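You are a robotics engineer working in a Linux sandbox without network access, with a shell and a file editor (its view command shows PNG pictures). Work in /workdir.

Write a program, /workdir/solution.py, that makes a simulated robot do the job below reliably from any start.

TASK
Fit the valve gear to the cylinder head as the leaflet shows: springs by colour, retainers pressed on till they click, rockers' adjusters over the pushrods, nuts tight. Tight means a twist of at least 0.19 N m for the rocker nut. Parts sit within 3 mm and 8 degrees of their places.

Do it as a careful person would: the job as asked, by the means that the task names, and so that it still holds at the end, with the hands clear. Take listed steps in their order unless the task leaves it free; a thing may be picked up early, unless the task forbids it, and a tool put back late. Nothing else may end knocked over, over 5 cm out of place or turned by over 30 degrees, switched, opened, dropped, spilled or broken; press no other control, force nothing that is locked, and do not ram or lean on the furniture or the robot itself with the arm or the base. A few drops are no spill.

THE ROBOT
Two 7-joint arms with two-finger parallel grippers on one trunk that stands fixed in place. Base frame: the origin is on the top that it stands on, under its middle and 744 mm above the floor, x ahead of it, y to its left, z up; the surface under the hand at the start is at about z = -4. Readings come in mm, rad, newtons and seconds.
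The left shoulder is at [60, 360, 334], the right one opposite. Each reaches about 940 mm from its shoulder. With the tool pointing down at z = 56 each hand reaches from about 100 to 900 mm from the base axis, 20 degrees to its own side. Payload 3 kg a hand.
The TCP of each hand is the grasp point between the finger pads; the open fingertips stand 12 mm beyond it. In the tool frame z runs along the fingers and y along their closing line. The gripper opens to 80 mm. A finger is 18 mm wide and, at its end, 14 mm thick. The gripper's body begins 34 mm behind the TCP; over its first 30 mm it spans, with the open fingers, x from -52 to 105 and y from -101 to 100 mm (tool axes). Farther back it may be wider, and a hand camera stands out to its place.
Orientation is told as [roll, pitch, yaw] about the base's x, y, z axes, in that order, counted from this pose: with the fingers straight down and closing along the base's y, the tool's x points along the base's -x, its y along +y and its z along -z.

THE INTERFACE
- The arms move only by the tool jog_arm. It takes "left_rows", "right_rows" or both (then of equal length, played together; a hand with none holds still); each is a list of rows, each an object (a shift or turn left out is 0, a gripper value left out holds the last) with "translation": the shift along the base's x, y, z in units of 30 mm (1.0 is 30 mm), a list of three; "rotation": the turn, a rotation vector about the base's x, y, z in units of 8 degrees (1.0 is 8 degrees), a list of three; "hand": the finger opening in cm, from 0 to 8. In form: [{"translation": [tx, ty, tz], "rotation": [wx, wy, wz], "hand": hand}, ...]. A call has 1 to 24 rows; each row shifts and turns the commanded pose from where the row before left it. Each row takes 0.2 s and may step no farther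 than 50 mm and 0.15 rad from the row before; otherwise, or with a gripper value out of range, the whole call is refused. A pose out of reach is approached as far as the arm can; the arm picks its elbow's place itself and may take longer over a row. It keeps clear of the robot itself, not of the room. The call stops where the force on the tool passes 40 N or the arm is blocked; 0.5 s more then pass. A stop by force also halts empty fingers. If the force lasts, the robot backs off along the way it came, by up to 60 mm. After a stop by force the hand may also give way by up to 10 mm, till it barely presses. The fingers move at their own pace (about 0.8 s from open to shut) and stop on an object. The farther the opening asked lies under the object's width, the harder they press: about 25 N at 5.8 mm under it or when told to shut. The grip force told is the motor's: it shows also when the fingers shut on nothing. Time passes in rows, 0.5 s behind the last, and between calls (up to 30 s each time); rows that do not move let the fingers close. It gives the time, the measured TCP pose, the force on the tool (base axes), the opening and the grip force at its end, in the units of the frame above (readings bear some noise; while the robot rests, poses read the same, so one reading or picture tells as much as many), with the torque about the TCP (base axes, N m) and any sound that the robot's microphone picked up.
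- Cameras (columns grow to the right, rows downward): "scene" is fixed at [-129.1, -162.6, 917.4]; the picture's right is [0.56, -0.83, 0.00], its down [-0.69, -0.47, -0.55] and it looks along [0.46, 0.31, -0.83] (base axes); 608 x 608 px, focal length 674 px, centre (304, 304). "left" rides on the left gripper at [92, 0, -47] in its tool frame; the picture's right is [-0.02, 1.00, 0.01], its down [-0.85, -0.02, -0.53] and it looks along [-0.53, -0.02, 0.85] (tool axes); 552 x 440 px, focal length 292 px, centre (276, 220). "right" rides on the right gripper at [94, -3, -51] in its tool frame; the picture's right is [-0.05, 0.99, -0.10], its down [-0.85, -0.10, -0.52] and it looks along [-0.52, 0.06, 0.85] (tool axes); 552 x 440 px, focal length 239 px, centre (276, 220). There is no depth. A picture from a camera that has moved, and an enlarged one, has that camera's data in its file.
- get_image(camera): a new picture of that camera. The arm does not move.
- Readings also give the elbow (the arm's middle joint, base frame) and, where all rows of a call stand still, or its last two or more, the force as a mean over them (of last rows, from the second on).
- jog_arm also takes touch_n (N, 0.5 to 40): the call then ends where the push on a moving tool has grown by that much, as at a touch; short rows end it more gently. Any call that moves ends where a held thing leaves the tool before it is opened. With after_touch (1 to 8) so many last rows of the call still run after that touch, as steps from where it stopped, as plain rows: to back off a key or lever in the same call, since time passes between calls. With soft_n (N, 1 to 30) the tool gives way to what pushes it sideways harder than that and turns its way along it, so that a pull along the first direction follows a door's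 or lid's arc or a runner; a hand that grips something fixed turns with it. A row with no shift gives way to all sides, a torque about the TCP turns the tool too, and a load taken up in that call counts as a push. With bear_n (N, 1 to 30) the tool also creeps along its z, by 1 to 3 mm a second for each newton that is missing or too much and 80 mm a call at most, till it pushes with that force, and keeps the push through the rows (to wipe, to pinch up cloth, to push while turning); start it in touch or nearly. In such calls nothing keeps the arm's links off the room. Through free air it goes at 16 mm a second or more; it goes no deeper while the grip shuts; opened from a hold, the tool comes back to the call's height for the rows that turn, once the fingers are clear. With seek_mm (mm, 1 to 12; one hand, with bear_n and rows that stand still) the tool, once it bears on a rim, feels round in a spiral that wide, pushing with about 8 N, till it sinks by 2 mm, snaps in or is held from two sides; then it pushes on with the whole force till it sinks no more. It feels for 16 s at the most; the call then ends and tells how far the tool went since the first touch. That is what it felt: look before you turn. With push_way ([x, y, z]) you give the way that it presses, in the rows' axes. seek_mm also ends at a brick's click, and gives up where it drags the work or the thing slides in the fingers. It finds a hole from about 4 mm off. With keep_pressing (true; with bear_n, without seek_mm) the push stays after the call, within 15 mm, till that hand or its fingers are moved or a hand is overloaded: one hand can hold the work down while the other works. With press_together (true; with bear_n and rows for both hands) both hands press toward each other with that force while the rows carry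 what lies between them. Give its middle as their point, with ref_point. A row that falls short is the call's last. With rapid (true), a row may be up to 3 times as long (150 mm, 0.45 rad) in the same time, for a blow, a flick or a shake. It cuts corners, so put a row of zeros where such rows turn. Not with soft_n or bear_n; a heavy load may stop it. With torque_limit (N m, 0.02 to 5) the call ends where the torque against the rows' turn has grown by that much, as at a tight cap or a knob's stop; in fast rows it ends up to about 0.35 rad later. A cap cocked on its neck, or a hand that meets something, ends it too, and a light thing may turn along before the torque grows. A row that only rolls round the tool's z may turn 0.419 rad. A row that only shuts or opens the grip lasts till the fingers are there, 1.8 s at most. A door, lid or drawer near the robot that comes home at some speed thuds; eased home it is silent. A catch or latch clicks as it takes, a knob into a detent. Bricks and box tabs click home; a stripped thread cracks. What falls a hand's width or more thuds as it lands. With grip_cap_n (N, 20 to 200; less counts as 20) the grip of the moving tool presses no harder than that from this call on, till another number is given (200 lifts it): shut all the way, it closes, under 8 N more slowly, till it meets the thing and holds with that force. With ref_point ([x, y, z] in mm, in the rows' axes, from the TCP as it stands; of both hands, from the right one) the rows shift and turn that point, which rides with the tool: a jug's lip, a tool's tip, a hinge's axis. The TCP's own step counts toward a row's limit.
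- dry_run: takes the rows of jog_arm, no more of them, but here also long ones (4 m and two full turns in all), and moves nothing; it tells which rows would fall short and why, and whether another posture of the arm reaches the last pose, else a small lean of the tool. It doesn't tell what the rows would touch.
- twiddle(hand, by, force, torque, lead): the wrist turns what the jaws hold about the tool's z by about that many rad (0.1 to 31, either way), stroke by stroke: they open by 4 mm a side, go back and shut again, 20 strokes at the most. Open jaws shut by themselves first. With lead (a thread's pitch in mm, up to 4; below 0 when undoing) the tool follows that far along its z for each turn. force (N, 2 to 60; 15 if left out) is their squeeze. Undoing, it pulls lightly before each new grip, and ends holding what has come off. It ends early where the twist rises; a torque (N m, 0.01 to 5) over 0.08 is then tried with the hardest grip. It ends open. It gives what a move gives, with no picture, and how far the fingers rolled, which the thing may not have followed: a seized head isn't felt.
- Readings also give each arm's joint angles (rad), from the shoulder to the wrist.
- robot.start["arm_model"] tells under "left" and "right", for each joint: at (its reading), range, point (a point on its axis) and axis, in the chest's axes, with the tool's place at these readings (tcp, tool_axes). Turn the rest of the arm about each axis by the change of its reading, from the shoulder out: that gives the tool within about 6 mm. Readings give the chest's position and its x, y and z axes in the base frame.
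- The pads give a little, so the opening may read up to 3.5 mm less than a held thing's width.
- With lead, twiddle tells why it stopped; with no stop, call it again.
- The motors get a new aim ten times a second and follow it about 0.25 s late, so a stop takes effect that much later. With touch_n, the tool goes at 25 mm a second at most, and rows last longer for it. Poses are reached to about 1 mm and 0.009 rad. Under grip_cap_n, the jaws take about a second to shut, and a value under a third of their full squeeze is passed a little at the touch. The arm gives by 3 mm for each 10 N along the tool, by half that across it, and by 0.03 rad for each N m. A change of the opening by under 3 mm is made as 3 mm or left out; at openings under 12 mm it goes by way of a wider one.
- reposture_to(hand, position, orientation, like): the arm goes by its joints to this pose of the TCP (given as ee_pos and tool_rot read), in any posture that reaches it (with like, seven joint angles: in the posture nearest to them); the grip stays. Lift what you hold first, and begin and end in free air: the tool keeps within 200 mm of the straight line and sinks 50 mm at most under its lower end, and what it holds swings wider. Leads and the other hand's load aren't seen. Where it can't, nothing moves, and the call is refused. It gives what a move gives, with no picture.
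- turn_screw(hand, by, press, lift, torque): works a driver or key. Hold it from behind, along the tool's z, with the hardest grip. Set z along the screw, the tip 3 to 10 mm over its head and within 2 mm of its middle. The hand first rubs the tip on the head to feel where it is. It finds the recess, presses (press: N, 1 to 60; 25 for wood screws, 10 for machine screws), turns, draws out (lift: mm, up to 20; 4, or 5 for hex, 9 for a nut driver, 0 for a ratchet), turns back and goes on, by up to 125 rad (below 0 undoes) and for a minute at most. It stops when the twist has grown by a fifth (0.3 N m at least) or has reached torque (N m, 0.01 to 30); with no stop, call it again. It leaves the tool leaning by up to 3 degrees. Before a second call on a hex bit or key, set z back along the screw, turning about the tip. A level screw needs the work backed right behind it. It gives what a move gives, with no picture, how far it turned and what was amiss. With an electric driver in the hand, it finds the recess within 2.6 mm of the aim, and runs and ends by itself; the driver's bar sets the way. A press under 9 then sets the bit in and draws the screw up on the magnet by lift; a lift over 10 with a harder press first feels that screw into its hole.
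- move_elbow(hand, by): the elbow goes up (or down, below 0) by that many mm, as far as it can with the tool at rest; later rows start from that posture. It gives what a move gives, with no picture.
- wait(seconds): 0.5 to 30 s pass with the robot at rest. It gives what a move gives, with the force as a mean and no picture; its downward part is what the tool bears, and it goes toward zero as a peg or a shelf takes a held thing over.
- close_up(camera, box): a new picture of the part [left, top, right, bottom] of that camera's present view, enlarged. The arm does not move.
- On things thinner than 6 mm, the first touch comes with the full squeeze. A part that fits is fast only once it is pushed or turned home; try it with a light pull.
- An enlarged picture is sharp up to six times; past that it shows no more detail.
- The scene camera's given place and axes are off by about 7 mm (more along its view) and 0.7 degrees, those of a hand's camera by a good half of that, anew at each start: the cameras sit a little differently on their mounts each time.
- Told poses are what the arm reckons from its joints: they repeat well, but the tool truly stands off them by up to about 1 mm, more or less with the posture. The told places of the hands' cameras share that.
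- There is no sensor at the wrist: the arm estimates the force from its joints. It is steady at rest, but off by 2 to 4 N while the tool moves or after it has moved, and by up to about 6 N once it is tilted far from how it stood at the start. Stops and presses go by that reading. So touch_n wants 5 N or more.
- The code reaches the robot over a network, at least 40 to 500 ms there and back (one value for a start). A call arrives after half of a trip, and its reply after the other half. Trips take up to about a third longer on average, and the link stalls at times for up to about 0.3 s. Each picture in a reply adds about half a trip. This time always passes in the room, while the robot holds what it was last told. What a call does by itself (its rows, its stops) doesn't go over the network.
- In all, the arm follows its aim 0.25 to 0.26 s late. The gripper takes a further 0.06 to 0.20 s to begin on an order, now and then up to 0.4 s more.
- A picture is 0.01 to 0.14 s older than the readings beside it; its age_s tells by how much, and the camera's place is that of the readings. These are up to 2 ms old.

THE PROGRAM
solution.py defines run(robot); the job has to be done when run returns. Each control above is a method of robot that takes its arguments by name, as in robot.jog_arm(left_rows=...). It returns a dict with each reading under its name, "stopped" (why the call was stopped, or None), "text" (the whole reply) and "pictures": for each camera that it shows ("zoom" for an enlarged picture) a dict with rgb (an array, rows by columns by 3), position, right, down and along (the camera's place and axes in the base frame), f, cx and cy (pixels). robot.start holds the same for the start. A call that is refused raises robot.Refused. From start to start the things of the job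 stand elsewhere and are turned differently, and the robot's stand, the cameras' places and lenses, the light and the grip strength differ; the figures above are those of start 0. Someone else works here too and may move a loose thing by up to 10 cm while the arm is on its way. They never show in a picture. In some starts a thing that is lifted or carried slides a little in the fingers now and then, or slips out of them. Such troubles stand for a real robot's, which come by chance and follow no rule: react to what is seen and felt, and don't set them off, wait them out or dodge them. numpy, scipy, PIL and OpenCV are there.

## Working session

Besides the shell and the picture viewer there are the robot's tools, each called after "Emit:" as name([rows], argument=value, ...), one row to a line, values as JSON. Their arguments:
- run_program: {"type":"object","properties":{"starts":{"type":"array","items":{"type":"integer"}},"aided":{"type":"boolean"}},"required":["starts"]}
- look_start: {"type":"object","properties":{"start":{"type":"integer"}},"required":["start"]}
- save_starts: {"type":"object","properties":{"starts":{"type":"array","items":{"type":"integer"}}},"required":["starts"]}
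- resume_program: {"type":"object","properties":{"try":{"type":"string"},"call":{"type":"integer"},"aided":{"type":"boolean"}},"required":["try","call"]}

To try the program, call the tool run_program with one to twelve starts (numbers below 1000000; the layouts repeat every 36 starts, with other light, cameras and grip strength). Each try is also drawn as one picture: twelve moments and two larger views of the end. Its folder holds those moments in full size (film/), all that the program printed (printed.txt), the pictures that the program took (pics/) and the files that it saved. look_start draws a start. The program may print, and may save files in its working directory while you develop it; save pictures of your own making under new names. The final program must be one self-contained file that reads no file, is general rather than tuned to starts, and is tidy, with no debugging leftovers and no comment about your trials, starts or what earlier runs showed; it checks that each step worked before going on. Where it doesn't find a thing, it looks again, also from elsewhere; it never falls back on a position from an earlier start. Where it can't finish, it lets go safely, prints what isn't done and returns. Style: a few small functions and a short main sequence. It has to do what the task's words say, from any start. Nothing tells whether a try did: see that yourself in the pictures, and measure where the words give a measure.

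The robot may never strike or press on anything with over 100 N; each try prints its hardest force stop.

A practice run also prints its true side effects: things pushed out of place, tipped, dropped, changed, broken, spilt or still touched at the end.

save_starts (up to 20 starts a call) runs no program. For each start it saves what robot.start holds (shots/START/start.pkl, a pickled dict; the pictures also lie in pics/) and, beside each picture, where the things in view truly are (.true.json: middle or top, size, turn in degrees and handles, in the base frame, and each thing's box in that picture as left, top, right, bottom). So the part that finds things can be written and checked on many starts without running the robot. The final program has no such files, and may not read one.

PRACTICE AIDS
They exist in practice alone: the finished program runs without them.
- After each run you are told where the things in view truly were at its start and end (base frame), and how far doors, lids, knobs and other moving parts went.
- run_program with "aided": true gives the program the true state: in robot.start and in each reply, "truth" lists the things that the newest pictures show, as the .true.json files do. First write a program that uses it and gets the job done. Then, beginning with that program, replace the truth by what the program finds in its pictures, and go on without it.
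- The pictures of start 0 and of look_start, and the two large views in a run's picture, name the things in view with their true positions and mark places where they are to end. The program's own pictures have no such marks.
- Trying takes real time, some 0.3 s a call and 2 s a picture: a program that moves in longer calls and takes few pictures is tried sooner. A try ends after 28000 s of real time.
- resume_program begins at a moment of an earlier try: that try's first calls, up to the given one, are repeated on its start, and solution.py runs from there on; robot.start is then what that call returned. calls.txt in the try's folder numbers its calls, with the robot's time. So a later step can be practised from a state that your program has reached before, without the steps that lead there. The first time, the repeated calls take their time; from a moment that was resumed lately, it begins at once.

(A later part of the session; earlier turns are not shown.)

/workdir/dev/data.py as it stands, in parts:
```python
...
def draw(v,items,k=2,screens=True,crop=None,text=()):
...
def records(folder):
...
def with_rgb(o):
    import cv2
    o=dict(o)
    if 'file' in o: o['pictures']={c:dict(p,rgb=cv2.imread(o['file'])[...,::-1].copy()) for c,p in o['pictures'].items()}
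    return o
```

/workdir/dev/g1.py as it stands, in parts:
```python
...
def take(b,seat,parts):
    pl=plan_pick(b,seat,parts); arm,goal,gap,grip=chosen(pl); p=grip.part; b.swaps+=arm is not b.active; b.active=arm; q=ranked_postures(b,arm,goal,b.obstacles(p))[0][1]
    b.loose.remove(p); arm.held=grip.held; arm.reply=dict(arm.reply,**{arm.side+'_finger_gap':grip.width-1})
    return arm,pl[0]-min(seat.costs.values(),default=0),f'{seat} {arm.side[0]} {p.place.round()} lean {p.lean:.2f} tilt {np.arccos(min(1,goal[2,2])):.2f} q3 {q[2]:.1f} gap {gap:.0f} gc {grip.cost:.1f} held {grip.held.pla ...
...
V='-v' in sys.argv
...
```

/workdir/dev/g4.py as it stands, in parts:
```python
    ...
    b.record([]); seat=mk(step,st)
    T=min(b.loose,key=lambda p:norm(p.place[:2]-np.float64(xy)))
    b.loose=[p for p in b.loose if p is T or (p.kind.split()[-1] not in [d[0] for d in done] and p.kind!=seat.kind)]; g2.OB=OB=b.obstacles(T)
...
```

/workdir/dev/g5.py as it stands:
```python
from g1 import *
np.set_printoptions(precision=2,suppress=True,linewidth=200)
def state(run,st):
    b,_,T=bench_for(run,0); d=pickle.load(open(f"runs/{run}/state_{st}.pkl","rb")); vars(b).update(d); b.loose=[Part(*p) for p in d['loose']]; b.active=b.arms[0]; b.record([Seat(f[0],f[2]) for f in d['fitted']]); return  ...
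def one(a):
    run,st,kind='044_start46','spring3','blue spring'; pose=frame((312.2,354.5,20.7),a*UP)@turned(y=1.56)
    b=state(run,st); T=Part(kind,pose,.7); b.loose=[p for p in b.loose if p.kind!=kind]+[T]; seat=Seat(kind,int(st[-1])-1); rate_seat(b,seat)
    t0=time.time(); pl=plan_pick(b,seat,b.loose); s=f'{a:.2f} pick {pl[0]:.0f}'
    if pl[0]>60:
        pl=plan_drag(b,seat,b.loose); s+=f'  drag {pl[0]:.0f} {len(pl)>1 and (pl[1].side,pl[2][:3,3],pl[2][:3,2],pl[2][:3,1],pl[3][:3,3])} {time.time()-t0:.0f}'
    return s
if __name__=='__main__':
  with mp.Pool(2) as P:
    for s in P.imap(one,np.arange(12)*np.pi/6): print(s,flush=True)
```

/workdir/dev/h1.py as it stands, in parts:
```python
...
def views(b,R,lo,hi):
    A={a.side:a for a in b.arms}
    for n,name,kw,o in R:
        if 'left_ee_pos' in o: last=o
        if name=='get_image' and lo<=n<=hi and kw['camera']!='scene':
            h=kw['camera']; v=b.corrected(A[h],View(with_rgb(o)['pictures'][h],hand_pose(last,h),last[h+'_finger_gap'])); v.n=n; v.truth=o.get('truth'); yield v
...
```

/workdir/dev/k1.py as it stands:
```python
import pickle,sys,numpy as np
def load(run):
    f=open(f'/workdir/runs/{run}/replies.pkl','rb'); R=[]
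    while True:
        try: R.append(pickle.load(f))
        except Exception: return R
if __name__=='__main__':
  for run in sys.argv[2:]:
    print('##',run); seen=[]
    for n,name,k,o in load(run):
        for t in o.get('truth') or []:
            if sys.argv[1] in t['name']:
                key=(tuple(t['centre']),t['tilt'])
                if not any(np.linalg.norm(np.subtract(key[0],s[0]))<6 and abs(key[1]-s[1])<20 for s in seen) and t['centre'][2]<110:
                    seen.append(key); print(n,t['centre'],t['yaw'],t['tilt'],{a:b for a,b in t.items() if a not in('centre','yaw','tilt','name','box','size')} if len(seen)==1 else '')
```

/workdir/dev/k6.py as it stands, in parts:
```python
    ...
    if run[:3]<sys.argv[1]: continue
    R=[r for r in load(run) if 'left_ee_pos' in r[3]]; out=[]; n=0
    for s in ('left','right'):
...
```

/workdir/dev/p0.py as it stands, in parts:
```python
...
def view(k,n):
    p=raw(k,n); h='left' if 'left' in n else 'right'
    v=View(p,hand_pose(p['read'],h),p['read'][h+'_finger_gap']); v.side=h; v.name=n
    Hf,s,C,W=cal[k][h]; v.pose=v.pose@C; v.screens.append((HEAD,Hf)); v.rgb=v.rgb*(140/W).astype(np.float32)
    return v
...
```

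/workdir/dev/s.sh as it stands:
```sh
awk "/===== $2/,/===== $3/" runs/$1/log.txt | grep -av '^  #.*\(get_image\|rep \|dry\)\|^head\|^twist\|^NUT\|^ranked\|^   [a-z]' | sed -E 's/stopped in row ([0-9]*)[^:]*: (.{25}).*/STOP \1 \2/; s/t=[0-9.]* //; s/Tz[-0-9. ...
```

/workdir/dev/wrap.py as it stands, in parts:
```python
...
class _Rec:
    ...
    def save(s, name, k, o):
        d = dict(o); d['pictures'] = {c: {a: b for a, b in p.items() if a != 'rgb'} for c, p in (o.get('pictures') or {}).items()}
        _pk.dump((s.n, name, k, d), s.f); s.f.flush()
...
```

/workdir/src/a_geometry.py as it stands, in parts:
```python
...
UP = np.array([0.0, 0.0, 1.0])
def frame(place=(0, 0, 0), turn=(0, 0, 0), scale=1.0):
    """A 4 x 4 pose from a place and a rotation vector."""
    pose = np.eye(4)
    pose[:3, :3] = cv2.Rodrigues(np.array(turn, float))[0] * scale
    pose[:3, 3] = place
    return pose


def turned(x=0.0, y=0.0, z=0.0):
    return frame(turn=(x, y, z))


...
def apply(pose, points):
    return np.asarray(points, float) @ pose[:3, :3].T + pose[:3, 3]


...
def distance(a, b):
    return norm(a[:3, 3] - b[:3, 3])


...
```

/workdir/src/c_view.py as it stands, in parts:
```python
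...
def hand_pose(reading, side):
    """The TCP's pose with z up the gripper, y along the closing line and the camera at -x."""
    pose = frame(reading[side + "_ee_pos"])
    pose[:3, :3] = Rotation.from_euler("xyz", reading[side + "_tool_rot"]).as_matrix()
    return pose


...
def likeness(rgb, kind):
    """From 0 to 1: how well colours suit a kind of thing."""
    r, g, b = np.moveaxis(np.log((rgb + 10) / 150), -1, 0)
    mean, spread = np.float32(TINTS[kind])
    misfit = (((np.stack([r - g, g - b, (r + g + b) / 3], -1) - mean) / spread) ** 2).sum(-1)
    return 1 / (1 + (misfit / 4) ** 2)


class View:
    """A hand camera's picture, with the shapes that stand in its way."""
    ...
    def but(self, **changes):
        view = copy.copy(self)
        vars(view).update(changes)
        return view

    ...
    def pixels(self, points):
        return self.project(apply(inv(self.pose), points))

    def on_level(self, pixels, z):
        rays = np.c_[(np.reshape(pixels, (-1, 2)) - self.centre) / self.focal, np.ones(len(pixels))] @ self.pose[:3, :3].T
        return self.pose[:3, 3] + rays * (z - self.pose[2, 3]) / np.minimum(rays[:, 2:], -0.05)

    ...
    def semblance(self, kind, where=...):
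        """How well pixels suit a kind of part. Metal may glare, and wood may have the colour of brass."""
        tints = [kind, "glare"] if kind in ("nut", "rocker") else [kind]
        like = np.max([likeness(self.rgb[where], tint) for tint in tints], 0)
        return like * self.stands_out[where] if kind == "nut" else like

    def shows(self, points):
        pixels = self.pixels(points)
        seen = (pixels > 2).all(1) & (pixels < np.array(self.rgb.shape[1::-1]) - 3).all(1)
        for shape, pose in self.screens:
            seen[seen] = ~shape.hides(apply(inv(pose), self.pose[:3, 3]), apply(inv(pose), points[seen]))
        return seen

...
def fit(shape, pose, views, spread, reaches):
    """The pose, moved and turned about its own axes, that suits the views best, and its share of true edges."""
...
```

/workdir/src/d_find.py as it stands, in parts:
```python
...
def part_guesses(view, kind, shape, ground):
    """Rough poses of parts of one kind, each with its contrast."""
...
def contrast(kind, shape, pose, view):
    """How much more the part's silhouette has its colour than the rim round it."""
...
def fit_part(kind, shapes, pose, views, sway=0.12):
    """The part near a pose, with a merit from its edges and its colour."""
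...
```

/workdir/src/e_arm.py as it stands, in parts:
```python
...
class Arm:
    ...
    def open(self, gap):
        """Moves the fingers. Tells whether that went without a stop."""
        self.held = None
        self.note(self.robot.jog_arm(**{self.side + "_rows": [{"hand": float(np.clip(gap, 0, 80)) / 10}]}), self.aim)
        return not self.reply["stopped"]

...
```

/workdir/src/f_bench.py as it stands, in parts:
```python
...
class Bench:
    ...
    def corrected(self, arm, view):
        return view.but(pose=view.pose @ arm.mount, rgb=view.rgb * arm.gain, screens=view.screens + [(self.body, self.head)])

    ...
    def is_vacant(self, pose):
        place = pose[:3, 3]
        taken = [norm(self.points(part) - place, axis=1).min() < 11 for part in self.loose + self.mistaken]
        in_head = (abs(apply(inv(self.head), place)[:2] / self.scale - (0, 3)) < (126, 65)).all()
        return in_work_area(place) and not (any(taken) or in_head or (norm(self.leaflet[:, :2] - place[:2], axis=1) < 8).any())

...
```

```bash
cd /workdir; cat > dev/u1.py <<'E'
from g1 import *
from g5 import state
def views_of(b,run,n0,n1):
    A={a.side:a for a in b.arms}; V=[]
    for n,name,kw,o in records(run):
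        if 'left_ee_pos' in o: last=o
        if name=='get_image' and n0<=n<=n1 and kw['camera']!='scene':
            h=kw['camera']; V.append(b.corrected(A[h],View(with_rgb(o)['pictures'][h],hand_pose(last,h),last[h+'_finger_gap']))); V[-1].n=n; V[-1].truth=o.get('truth')
    return V
if __name__=='__main__':
    run='046_start51'; b=state(run,'pushrod4'); b.loose=[p for p in b.loose if p.kind!='pushrod']; V=views_of(b,run,678,712); P=np.array([234,154,16])
    G=[(*g,v.n) for v in V for g in part_guesses(v,'pushrod',b.shapes['pushrod'],b.board)]; G=[g for g in sorted(G,key=lambda g:-g[0]) if b.is_vacant(g[1])]
    print(len(G))
    for i,(c,p,n) in enumerate(G):
        if norm((p[:3,3]-P)[:2])<30: q=fit_part('pushrod',b.shapes,p,V); print(i,round(c,2),p[:3,3],p[:3,2],n,'->',q.place,round(q.merit,2))
    ims=[]
    for v in V:
        px=v.pixels(P[None])[0].astype(int)
        if v.shows(P[None])[0]:
            a=np.maximum(px-60,0); s=np.s_[a[1]:a[1]+120,a[0]:a[0]+120]
            ims+=[cv2.resize(np.uint8(v.rgb[s].clip(0,255)),(240,240)),cv2.resize(np.uint8(255*v.semblance('pushrod')[s][...,None].repeat(3,2)),(240,240))]; print(v.n,px)
    cv2.imwrite('view/a.png',np.vstack([np.hstack(ims[::2]),np.hstack(ims[1::2])])[...,::-1])
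E
export OMP_NUM_THREADS=1 OPENBLAS_NUM_THREADS=1; python3 dev/u1.py
```

```text
376
113 0.74 [262.91 147.73  48.22] [0. 0. 1.] 692 -> [263.58 146.37  46.75] 0.06
154 0.6 [247.27 158.69  48.22] [0. 0. 1.] 688 -> [246.22 161.22  48.95] 0.05
166 0.56 [225.96 126.82  48.22] [0. 0. 1.] 692 -> [224.85 124.18  49.34] 0.04
173 0.55 [233.51 154.93  15.91] [0.83 0.56 0.  ] 710 -> [232.41 156.78  19.04] 0.3
177 0.54 [227.03 158.56  48.22] [0. 0. 1.] 686 -> [226.3  162.19  48.86] 0.08
182 0.53 [235.95 132.61  48.22] [0. 0. 1.] 692 -> [238.06 132.33  47.3 ] 0.05
273 0.45 [233.83 152.62  15.91] [0.83 0.56 0.  ] 692 -> [233.88 152.63  13.71] 0.26
303 0.41 [218.55 145.61  15.91] [0.83 0.56 0.  ] 712 -> [216.88 147.76  19.36] 0.18
306 0.4 [235.49 154.64  15.91] [0.83 0.56 0.  ] 682 -> [233.61 153.65  15.57] 0.24
310 0.4 [249.71 163.78  15.91] [0.83 0.56 0.  ] 712 -> [249.46 165.55  16.48] 0.12
320 0.38 [260.5  166.48  44.22] [0. 0. 1.] 688 -> [260.39 169.16  45.09] 0.06
327 0.38 [235.75 153.95  44.22] [0. 0. 1.] 688 -> [236.06 155.47  44.11] 0.06
342 0.36 [223.   146.86  15.91] [0.83 0.56 0.  ] 684 -> [224.53 147.48  15.87] 0.15
345 0.36 [215.57 145.77  15.91] [0.92 0.38 0.  ] 710 -> [215.32 145.33  15.7 ] 0.1
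348 0.35 [250.48 164.04  15.91] [0.83 0.56 0.  ] 710 -> [251.94 161.75  14.42] 0.11
349 0.35 [220.8  145.61  15.91] [0.83 0.56 0.  ] 688 -> [221.77 145.12  16.51] 0.13
353 0.34 [221.29 145.34  15.91] [0.83 0.56 0.  ] 692 -> [221.96 144.96  16.88] 0.13
364 0.34 [237.71 153.14  15.91] [0.92 0.38 0.  ] 680 -> [236.93 150.02  17.04] 0.39
367 0.34 [222.94 145.65  15.91] [0.83 0.56 0.  ] 686 -> [226.41 144.07  17.54] 0.24
368 0.33 [221.97 146.61  15.91] [0.83 0.56 0.  ] 690 -> [223.99 147.16  15.81] 0.14
371 0.33 [220.95 145.29  15.91] [0.83 0.56 0.  ] 682 -> [221.75 144.89  16.86] 0.13
678 [ 23 166]
680 [ 23 150]
682 [130 127]
684 [128 173]
686 [235 179]
688 [241 101]
690 [356  92]
692 [351 185]
710 [477  62]
712 [467 163]
```

View /workdir/view/a.png

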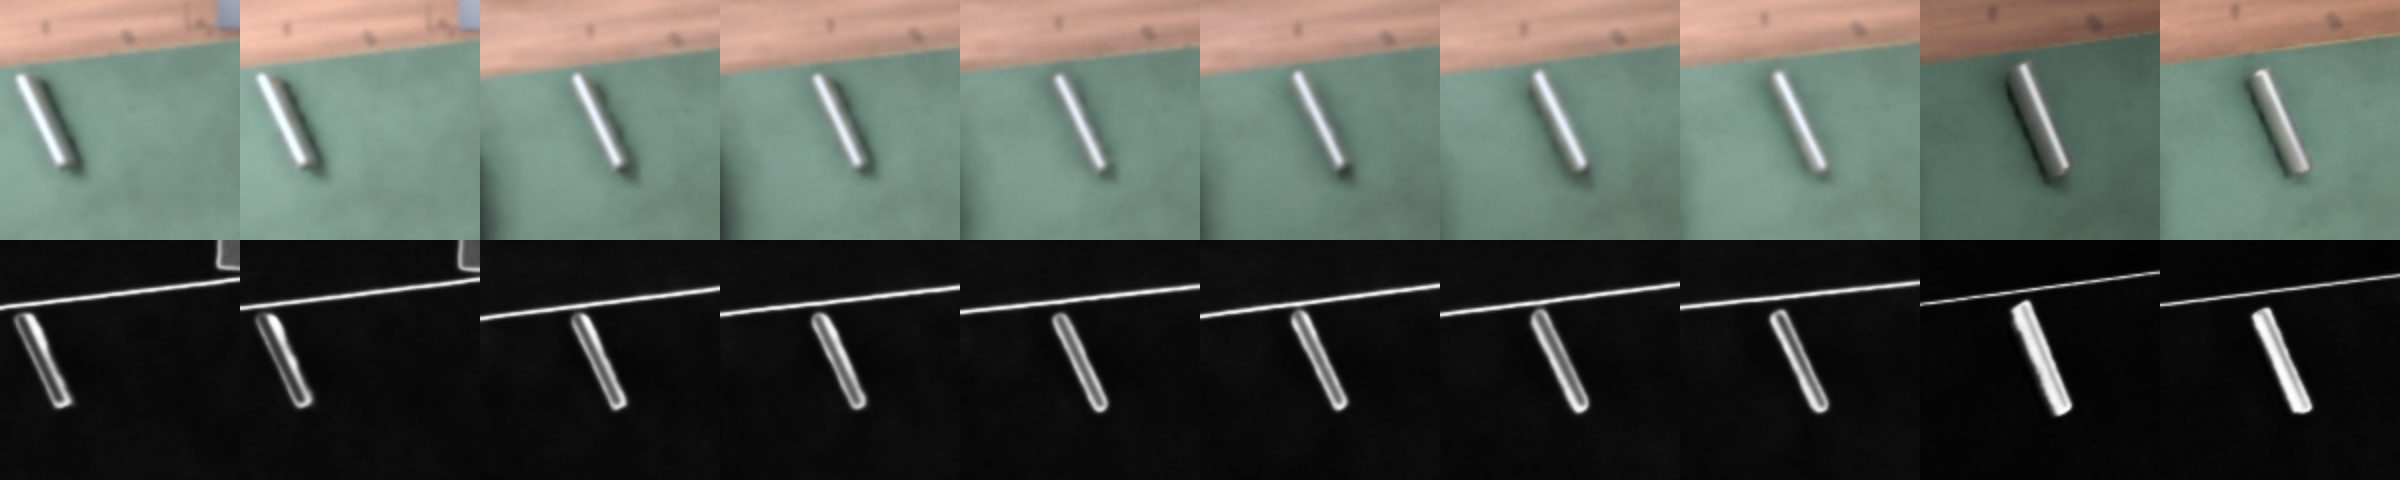

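```bash
cd /workdir; cat > dev/u2.py <<'E'
from u1 import *
def cases(run):
    out=[]
    try: R=records(run)
    except Exception: return out
    for n,name,kw,o in R:
        if name=='get_image' and kw['camera']!='scene':
            for t in o.get('truth') or []:
                if t['name']=='pushrod' and 60<t['tilt']<120 and t['centre'][2]<40: out.append((n,t['centre'],t['yaw'],t['tilt']))
    return out
if __name__=='__main__':
    D={}
    for f in sorted(glob.glob('runs/0[34]*/state_pushrod1.pkl')):
        run=f.split('/')[1]; c=cases(run)
        if c: D[run]=c; print(run,len(c),sorted({(*np.round(np.array(x[1])/5)*5,) for x in c}).__repr__().replace('np.float64','')[:150])
    pickle.dump(D,open('dev/rods.pkl','wb'))
E
export OMP_NUM_THREADS=1 OPENBLAS_NUM_THREADS=1; python3 dev/u2.py; for f in runs/04[1-6]*/log.txt; do awk '/^PICK/{k=$2} k=="pushrod" && /^near/{gsub(/[][]/," "); z=$4} k=="pushrod" && /^grounded/{gsub(/[][]/," "); if ((z-$4)^2>0.5) printf "%.1f ", z-$4}' $f; done
```

```text
041_start36 21 [((345.0), (40.0), (15.0))]
044_start53 57 [((190.0), (65.0), (15.0)), ((235.0), (20.0), (15.0))]
046_start51 379 [((235.0), (150.0), (15.0)), ((235.0), (155.0), (15.0)), ((335.0), (115.0), (15.0)), ((435.0), (-115.0), (15.0)), ((470.0), (-95.0), (15.0))]
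-4.8 -1.3 -8.1 
```

```bash
cd /workdir; for f in runs/0[34]*/log.txt; do awk -v f=$f '/^  #/{n=$1} /^PICK/{k=($2=="pushrod" && $0~/\] lean 1/)} /PRINT.*(slipped|left the tool)/{s=n} k&&/^(recheck|settled|near)/{m=m" "$0} k && /^grounded/{print f, s, n, $0}' $f; done | cut -c1-150; cat > dev/u3.py <<'E'
from u1 import *
import p4
D=pickle.load(open('dev/rods.pkl','rb'))
def masked(view,w):
    def colours(px):
        c=View.colours(view,px); m=np.maximum(likeness(c,'pushrod'),likeness(c,'glare'))
        return w*c+(1-w)*(60+140*m[...,None])
    return view.but(colours=colours)
def fitrod(b,pose,views,w):
    shape=b.shapes['pushrod']
    reaches=np.geomspace(max(4,5*views[0].focal/distance(views[0].pose,pose)),1.7,6)
    pose,support=fit(shape,pose,[masked(v,w) for v in views],[3,3,3,.12,.12,0],reaches)
    return pose,support,np.mean([contrast('rocker',shape,pose,v) for v in views]),np.mean([contrast('pushrod',shape,pose,v) for v in views])
rng=np.random.default_rng(0); ims=[]
for run,C in D.items():
    b=state(run,'pushrod1'); C=C[:50]; V={v.n:v for v in views_of(b,run,C[0][0],C[-1][0])}; res={}
    for i,(n,c,yaw,tilt) in enumerate(C):
        T=frame(c,np.radians(yaw)*UP)@turned(x=np.pi/2); v=V[n]
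        if v.shows(apply(T,b.shapes['pushrod'].corners)).mean()<.9: continue
        if i%4==0: ims.append(cv2.resize(draw(v,[(b.shapes['pushrod'],T)],1,crop=15),(160,160)))
        S=frame(np.r_[rng.normal(0,2,2),0])@T@turned(y=rng.normal(0,.05))
        for w in (1,.5,0):
            p,s,c1,c2=fitrod(b,S,[v],w); e=v.on_level([v.pixels(p[:3,3])],c[2])[0]-c
            res.setdefault(w,[]).append((s,c1,c2,norm(e),abs(p[2,3]-c[2])))
    for w,r in res.items(): print(run,w,len(r),'p10',np.percentile(r,10,0),'med',np.median(r,0),'p90',np.percentile(r,90,0))
ims=ims[:len(ims)//8*8]; cv2.imwrite('view/a.png',np.vstack([np.hstack(ims[i:i+8]) for i in range(0,len(ims),8)])[...,::-1])
E
export OMP_NUM_THREADS=1 OPENBLAS_NUM_THREADS=1; python3 dev/u3.py
```

```text
runs/041_start36/log.txt #836 #908 grounded [342.44  34.97  12.41]
runs/044_start53/log.txt  #634 grounded [237.39  20.72  16.79]
runs/044_start53/log.txt  #764 grounded [188.6   66.05  16.54]
runs/046_start51/log.txt #416 #514 grounded [338.71 114.89  15.03]
runs/046_start51/log.txt #416 #555 grounded [ 438.52 -118.69   16.56]
runs/046_start51/log.txt #561 #572 grounded [469.26 -94.55  16.28]
041_start36 1 7 p10 [0.42 0.45 0.3  0.5  0.1 ] med [0.52 0.65 0.54 1.05 0.77] p90 [0.72 0.76 0.62 4.19 1.69]
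041_start36 0.5 7 p10 [0.39 0.57 0.43 0.29 0.38] med [0.63 0.72 0.54 0.69 0.73] p90 [0.76 0.75 0.63 2.2  1.96]
041_start36 0 7 p10 [0.43 0.59 0.44 0.06 0.25] med [0.64 0.71 0.55 0.73 0.65] p90 [0.76 0.75 0.62 2.53 2.01]
044_start53 1 21 p10 [0.38 0.37 0.24 0.8  0.39] med [0.53 0.51 0.37 1.48 0.88] p90 [0.58 0.68 0.58 4.12 1.42]
044_start53 0.5 21 p10 [0.44 0.5  0.34 0.56 0.08] med [0.68 0.6  0.44 1.13 0.6 ] p90 [0.79 0.73 0.64 2.23 1.22]
044_start53 0 21 p10 [0.42 0.5  0.32 0.67 0.05] med [0.68 0.6  0.42 1.42 0.38] p90 [0.82 0.73 0.63 2.29 1.27]
046_start51 1 36 p10 [0.33 0.36 0.2  0.74 0.27] med [0.48 0.54 0.37 2.65 0.79] p90 [0.62 0.77 0.65 5.42 1.66]
046_start51 0.5 36 p10 [0.46 0.57 0.39 0.54 0.07] med [0.55 0.67 0.5  1.38 0.77] p90 [0.69 0.81 0.74 2.84 2.11]
046_start51 0 36 p10 [0.48 0.63 0.42 0.52 0.1 ] med [0.56 0.68 0.51 1.28 0.94] p90 [0.7  0.81 0.73 2.38 2.19]
```

View /workdir/view/a.png

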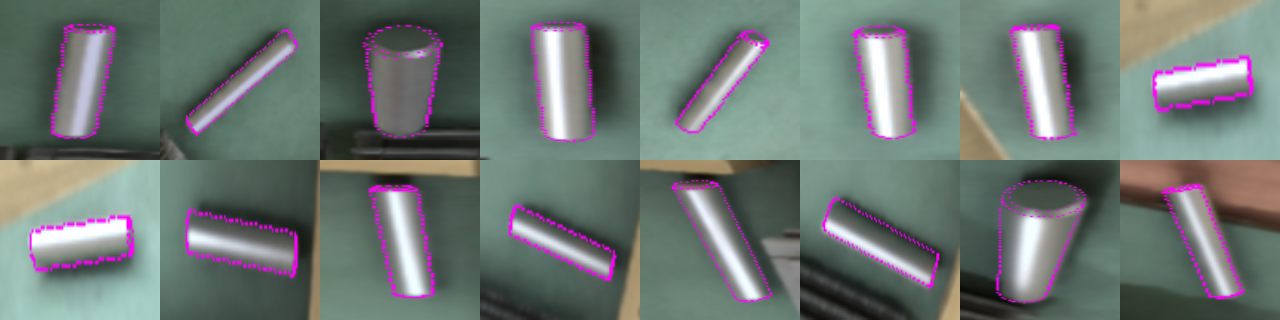

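```bash
cd /workdir; for r in 041_start36 044_start53 046_start42 046_start54 046_start46; do echo "## $r"; awk '/===== pushrod 1/,/===== rocker 1/' runs/$r/log.txt | grep -a '^PICK\|^SET\|^PRINT\|^rests\|^found push\|^=====\|^DRAG' | cut -c1-150 | head -28; done
```

```text
## 041_start36
===== pushrod 1 call 748 t 1424.4
PICK pushrod 1 left [407.57 512.73  41.65] lean 0.0 hand z [0. 0. 1.] gap 23 held [  0.     0.   -28.78] 0.0
SET DOWN pushrod 1 [339.97 -36.    37.89] 0.0
rests [340.41 -35.49  37.86] 0.0 0.58
PICK pushrod 1 right [340.41 -35.49  37.86] lean 0.0 hand z [0. 0. 1.] gap 23 held [ -0.     0.   -28.78] 0.0
SET DOWN pushrod 1 [340.05  18.    37.89] 0.0
rests [344.59  20.    32.57] 0.0 0.25
found pushrod [ 381.7  -123.64   42.18] 0.63
PICK pushrod 1 right [ 381.7  -123.64   42.18] lean 0.0 hand z [0. 0. 1.] gap 23 held [  0.     0.   -28.78] 0.0
found pushrod [343.5   33.6   12.07] 0.59
PRINT Trying again, as the part was not where it had been seen.
PICK pushrod 1 left [414.29 466.63  42.6 ] lean 0.0 hand z [0. 0. 1.] gap 23 held [  0.     0.   -28.78] 0.0
PRINT Trying again, as the part slipped out of the fingers.
found pushrod [415.32 464.52  38.46] 0.72
PICK pushrod 1 left [421.63 420.58  42.59] lean 0.0 hand z [0. 0. 1.] gap 23 held [  0.     0.   -28.78] 0.0
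SET DOWN pushrod 1 [418.   114.    37.89] 0.0
rests [417.18 114.02  38.03] 0.0 0.65
PICK pushrod 1 right [417.18 114.02  38.03] lean 0.0 hand z [0. 0. 1.] gap 23 held [  0.     0.   -28.78] 0.0
===== pushrod 2 call 899 t 1700.2
PICK pushrod 2 right [343.5   33.6   12.07] lean 1.53 hand z [-0.01 -0.3   0.96] gap 23 held [ 20.78   0.   -15.83] 1.23
SET DOWN pushrod 2 [364.02 -59.96  37.9 ] 0.0
rests [364.16 -58.93  38.2 ] 0.0 0.6
PICK pushrod 2 right [364.16 -58.93  38.2 ] lean 0.0 hand z [0. 0. 1.] gap 23 held [ -0.     0.   -28.78] 0.0
===== pushrod 3 call 955 t 1796.7
PICK pushrod 3 left [429.05 374.45  42.66] lean 0.0 hand z [0. 0. 1.] gap 23 held [  0.     0.   -28.78] 0.0
===== pushrod 4 call 992 t 1859.4
PICK pushrod 4 left [415.32 464.52  38.46] lean 0.0 hand z [0. 0. 1.] gap 23 held [  0.     0.   -28.78] 0.0
===== rocker 1 call 1026 t 1914.1
## 044_start53
===== pushrod 1 call 488 t 974.2
PICK pushrod 1 left [376.72 123.48  47.76] lean 0.0 hand z [0. 0. 1.] gap 24 held [  0.     0.   -29.67] 0.0
===== pushrod 2 call 516 t 1025.6
PICK pushrod 2 left [386.46  75.98  48.47] lean 0.0 hand z [0. 0. 1.] gap 24 held [  0.     0.   -29.67] 0.0
PRINT Trying again, as the part has tilted in the fingers.
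SET DOWN pushrod 2 [237.95  42.    43.26] 0.0
rests [240.61  48.08  44.44] 0.0 0.21
found pushrod [239.48  17.04  16.56] 0.48
PICK pushrod 2 right [366.23 171.79  48.04] lean 0.0 hand z [0. 0. 1.] gap 24 held [  0.     0.   -29.67] 0.0
===== pushrod 3 call 585 t 1152.6
PICK pushrod 3 right [396.86  27.8   48.74] lean 0.0 hand z [0. 0. 1.] gap 24 held [ -0.    -0.   -29.67] 0.0
===== pushrod 4 call 617 t 1207.5
PICK pushrod 4 left [239.48  17.04  16.56] lean 1.56 hand z [0.   0.3  0.96] gap 24 held [ 21.52  -0.   -16.54] 1.28
SET DOWN pushrod 4 [189.99  48.    43.26] 0.0
rests [190.85  40.37  43.81] 0.0 0.23
found pushrod [ 447.96 -372.94   42.86] 0.66
PICK pushrod 4 right [ 447.96 -372.94   42.86] lean 0.0 hand z [0. 0. 1.] gap 24 held [ -0.     0.   -29.67] 0.0
PRINT Trying again, as the part was not where it had been seen.
PRINT Trying again, as no free way was found.
found pushrod [190.41  65.7   17.63] 0.47
PICK pushrod 4 right [190.41  65.7   17.63] lean 1.57 hand z [ 0.01 -0.3   0.96] gap 24 held [ 21.43   0.   -16.82] 1.27
SET DOWN pushrod 4 [237.97  66.    43.77] 0.0
rests [238.07  66.3   43.21] 0.0 0.56
PICK pushrod 4 right [238.07  66.3   43.21] lean 0.0 hand z [0. 0. 1.] gap 24 held [ -0.     0.   -29.67] 0.0
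===== rocker 1 call 820 t 1590.0
## 046_start42
===== pushrod 1 call 432 t 818.8
PICK pushrod 1 left [321.31 102.94  49.34] lean 0.0 hand z [0. 0. 1.] gap 25 held [  0.     0.   -31.36] 0.0
PRINT CHAOS pushrod [321. 103. 163.]
PRINT Trying again, as the part slipped out of the fingers.
found pushrod [320.74  97.81  42.31] 0.58
PICK pushrod 1 left [320.74  97.81  42.31] lean 0.0 hand z [0. 0. 1.] gap 25 held [  0.     0.   -31.36] 0.0
===== pushrod 2 call 482 t 905.1
PICK pushrod 2 left [321.86 156.63  48.72] lean 0.0 hand z [0. 0. 1.] gap 25 held [  0.     0.   -31.36] 0.0
===== pushrod 3 call 512 t 952.0
PICK pushrod 3 right [323.01 210.46  48.35] lean 0.0 hand z [0. 0. 1.] gap 25 held [  0.     0.   -31.36] 0.0
PRINT CHAOS pushrod [322. 211. 186.]
PRINT Trying again, as the part slipped out of the fingers.
found pushrod [311.4  379.69   4.97] 0.6
PICK pushrod 3 right [324.15 264.55  48.83] lean 0.0 hand z [0. 0. 1.] gap 25 held [ -0.    -0.   -31.36] 0.0
===== pushrod 4 call 571 t 1051.3
PICK pushrod 4 right [311.4  379.69   4.97] lean 1.48 hand z [-0.11 -0.27  0.96] gap 48 held [ 23.43   0.   -15.7 ] 1.18
PRINT Trying again, as the part was not where it had been seen.
found pushrod [323.33 210.77  48.28] 0.5
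PICK pushrod 4 left [323.33 210.77  48.28] lean 0.0 hand z [0. 0. 1.] gap 25 held [  0.     0.   -31.36] 0.0
===== rocker 1 call 659 t 1199.5
## 046_start54
===== pushrod 1 call 424 t 885.6
PICK pushrod 1 left [417.42 278.91  44.51] lean 0.0 hand z [0. 0. 1.] gap 24 held [ -0.     0.   -29.92] 0.0
PRINT CHAOS pushrod [417. 279. 186.]
PRINT Trying again, as the part slipped out of the fingers.
found pushrod [419.69 275.24  38.65] 0.75
PICK pushrod 1 left [414.86 228.98  44.35] lean 0.0 hand z [0. 0. 1.] gap 24 held [ -0.     0.   -29.92] 0.0
===== pushrod 2 call 475 t 982.0
PICK pushrod 2 left [421.92 378.4   45.18] lean 0.0 hand z [0. 0. 1.] gap 24 held [  0.     0.   -29.92] 0.0
===== pushrod 3 call 505 t 1033.4
PICK pushrod 3 left [419.69 275.24  38.65] lean 0.0 hand z [0. 0. 1.] gap 24 held [  0.    -0.   -29.92] 0.0
found pushrod [523.19 253.41   6.16] 0.49
PRINT Trying again, as the part was not where it had been seen.
PICK pushrod 3 left [419.75 329.01  44.34] lean 0.0 hand z [0. 0. 1.] gap 24 held [ -0.     0.   -29.92] 0.0
===== pushrod 4 call 548 t 1107.3
PICK pushrod 4 left [523.19 253.41   6.16] lean 1.56 hand z [-0.15  0.03  0.99] gap 45 held [ 23.27  -0.   -12.05] 1.41
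PRINT Trying again, as the part was not where it had been seen.
found pushrod [417.22 278.82  45.08] 0.58
PICK pushrod 4 right [417.22 278.82  45.08] lean 0.0 hand z [0. 0. 1.] gap 24 held [ -0.     0.   -29.92] 0.0
===== rocker 1 call 673 t 1341.6
## 046_start46
===== pushrod 1 call 590 t 1191.0
PICK pushrod 1 right [371.23 286.85  48.08] lean 0.0 hand z [0. 0. 1.] gap 25 held [ -0.    0.  -30.8] 0.0
PRINT Trying again, as the part slipped out of the fingers.
found pushrod [378.4  348.2    4.34] 0.61
PICK pushrod 1 right [384.58 236.46  48.48] lean 0.0 hand z [0. 0. 1.] gap 25 held [  0.   -0.  -30.8] 0.0
PRINT CHAOS pushrod [384. 237. 170.]
PRINT Trying again, as the part slipped out of the fingers.
found pushrod [343.5  373.13  51.1 ] 0.6
PICK pushrod 1 right [358.26 338.1   46.98] lean 0.0 hand z [0. 0. 1.] gap 25 held [  0.   -0.  -30.8] 0.0
===== pushrod 2 call 658 t 1326.0
PICK pushrod 2 left [344.63 388.24  47.96] lean 0.0 hand z [0.01 0.07 1.  ] gap 25 held [  1.73   0.   -30.74] 0.07
PRINT CHAOS pushrod [360. 390. 191.]
PRINT Trying again, as the part slipped out of the fingers.
found pushrod [371.88 286.01  42.77] 0.54
PICK pushrod 2 left [371.88 286.01  42.77] lean 0.0 hand z [0. 0. 1.] gap 25 held [  0.    0.  -30.8] 0.0
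===== pushrod 3 call 726 t 1435.6
PICK pushrod 3 left [343.5  373.13  51.1 ] lean 0.0 hand z [ 0.15 -0.03  0.99] gap 25 held [  3.71   0.   -30.52] 0.15
found pushrod [384.41 235.86  48.32] 0.6
PRINT Trying again, as the part was not where it had been seen.
PICK pushrod 3 left [384.41 235.86  48.32] lean 0.0 hand z [0. 0. 1.] gap 25 held [ -0.    0.  -30.8] 0.0
===== pushrod 4 call 764 t 1494.3
PRINT Trying again, as no free way was found.
PRINT Trying again, as no free way was found.
PRINT Trying again, as no free way was found.
PRINT Trying again, as no free way was found.
PRINT Trying again, as no free way was found.
PRINT Trying again, as no free way was found.
PRINT FAIL
```

```bash
cd /workdir; cat dev/r1.py; tail -5 dev/r1.out; wc -l dev/r1.out; cat dev/ed.py; python3 dev/k1.py pushrod 046_start46; grep -an 'get_image\|^stock\|^found pushrod\|=====' runs/046_start46/log.txt | awk '/pushrod 4/{p=1} p' | head -60| tr '\n' ' ' | sed 's/get_image//g; s/[0-9]*: *//g' | cut -c1-900
```

```text
# stock regression: r1.py [substring...]; writes runs/X/stock.pkl
from t5 import *
import p4, multiprocessing as mp
def one(f):
    p4.log=lambda *a:None
    b,V,T=bench_for(f,16); t0=time.time(); b.take_stock(V)
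    pickle.dump({k:getattr(b,k) for k in ('leaflet','cloths','rack','mat','bare','wall','colours')}|dict(loose=[(p.kind,p.pose,p.merit) for p in b.loose]),open(f'/workdir/runs/{f}/stock.pkl','wb'))
    return ' '.join([f[:3],f[9:],str(len(b.loose)),''.join(c[0] for c in b.colours),f't{time.time()-t0:.0f}',f'min {min(p.merit for p in b.loose):.2f}',*compare(b.loose,all_truth(f))])
if __name__=='__main__':
    R=[f for f in RUNS if (not sys.argv[1:] or f[9:] in sys.argv[1:]) and f not in('028_start42','028_start45')]
    with mp.Pool(2) as P:
        for s in P.imap(one,R): print(s,flush=True)
030 67 20 rbbr t41 min 0.53
030 68 19 rbbr t57 min 0.44
030 69 20 rbbr t53 min 0.56
030 70 20 rbbr t65 min 0.54
030 71 20 rbbr t46 min 0.57
39 dev/r1.out
def edit(p,*pairs):
    p='/workdir/src/'+p.split('/')[-1]; s=open(p).read()
    for a,b in pairs:
        if isinstance(a,tuple):
            i=s.index(a[0]); j=s.index(a[1],i) if a[1] else len(s); s=s[:i]+b+s[j:]
        else:
            assert a in s,a
            s=s.replace(a,b)
    open(p,'w').write(s)
## 046_start46
0 [384.0, 236.0, 49.0] 6.0 0 {'foot_top_z': [14.0, 83.0]}
0 [371.0, 287.0, 49.0] 138.0 0 
0 [358.0, 338.0, 49.0] -81.0 0 
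0 [344.0, 388.0, 49.0] 150.0 0 
621 [384.0, 237.0, 81.0] 6.0 1 
642 [357.0, 338.0, 81.0] -81.0 0 
649 [294.0, 168.0, 101.0] -12.0 1 
652 [294.0, 168.0, 68.0] -12.0 0 
680 [344.0, 388.0, 82.0] 150.0 0 
685 [359.0, 390.0, 66.0] 150.0 0 
705 [371.0, 288.0, 81.0] 142.0 0 
714 [298.0, 113.0, 102.0] -9.0 0 
716 [298.0, 113.0, 96.0] -9.0 1 
717 [298.0, 113.0, 90.0] -9.0 1 
720 [296.0, 113.0, 68.0] -9.0 2 
755 [299.0, 59.0, 101.0] -156.0 0 
758 [298.0, 59.0, 68.0] -156.0 2 
===== pushrod 4 call 764 t 1494.3 #767  l #771  l #773  l #775  l #777  l #779  l #781  l #783  l #785  l #792  r #794  r #796  r #798  r #800  r #802  r #804  r #806  r stock ['red spring', 'blue spring', 'blue spring', 'red spring']  #811  r #813  r #815  r #817  r #819  r #821  r #823  r #825  r #831  l #833  l #835  l #837  l #839  l #841  l #843  l #845  l stock ['red spring', 'blue spring', 'blue spring', 'red spring']  #848  l #854  l #856  l #858  l #860  l #862  l #864  l #866  l #868  l #874  r #876  r #878  r #880  r #882  r #884  r #886  r #888  r stock ['red spring', 'blue spring', 'blue spring', 'red spring']  #894  r #896  r #898  r #900  r #902  r #904  r 
```

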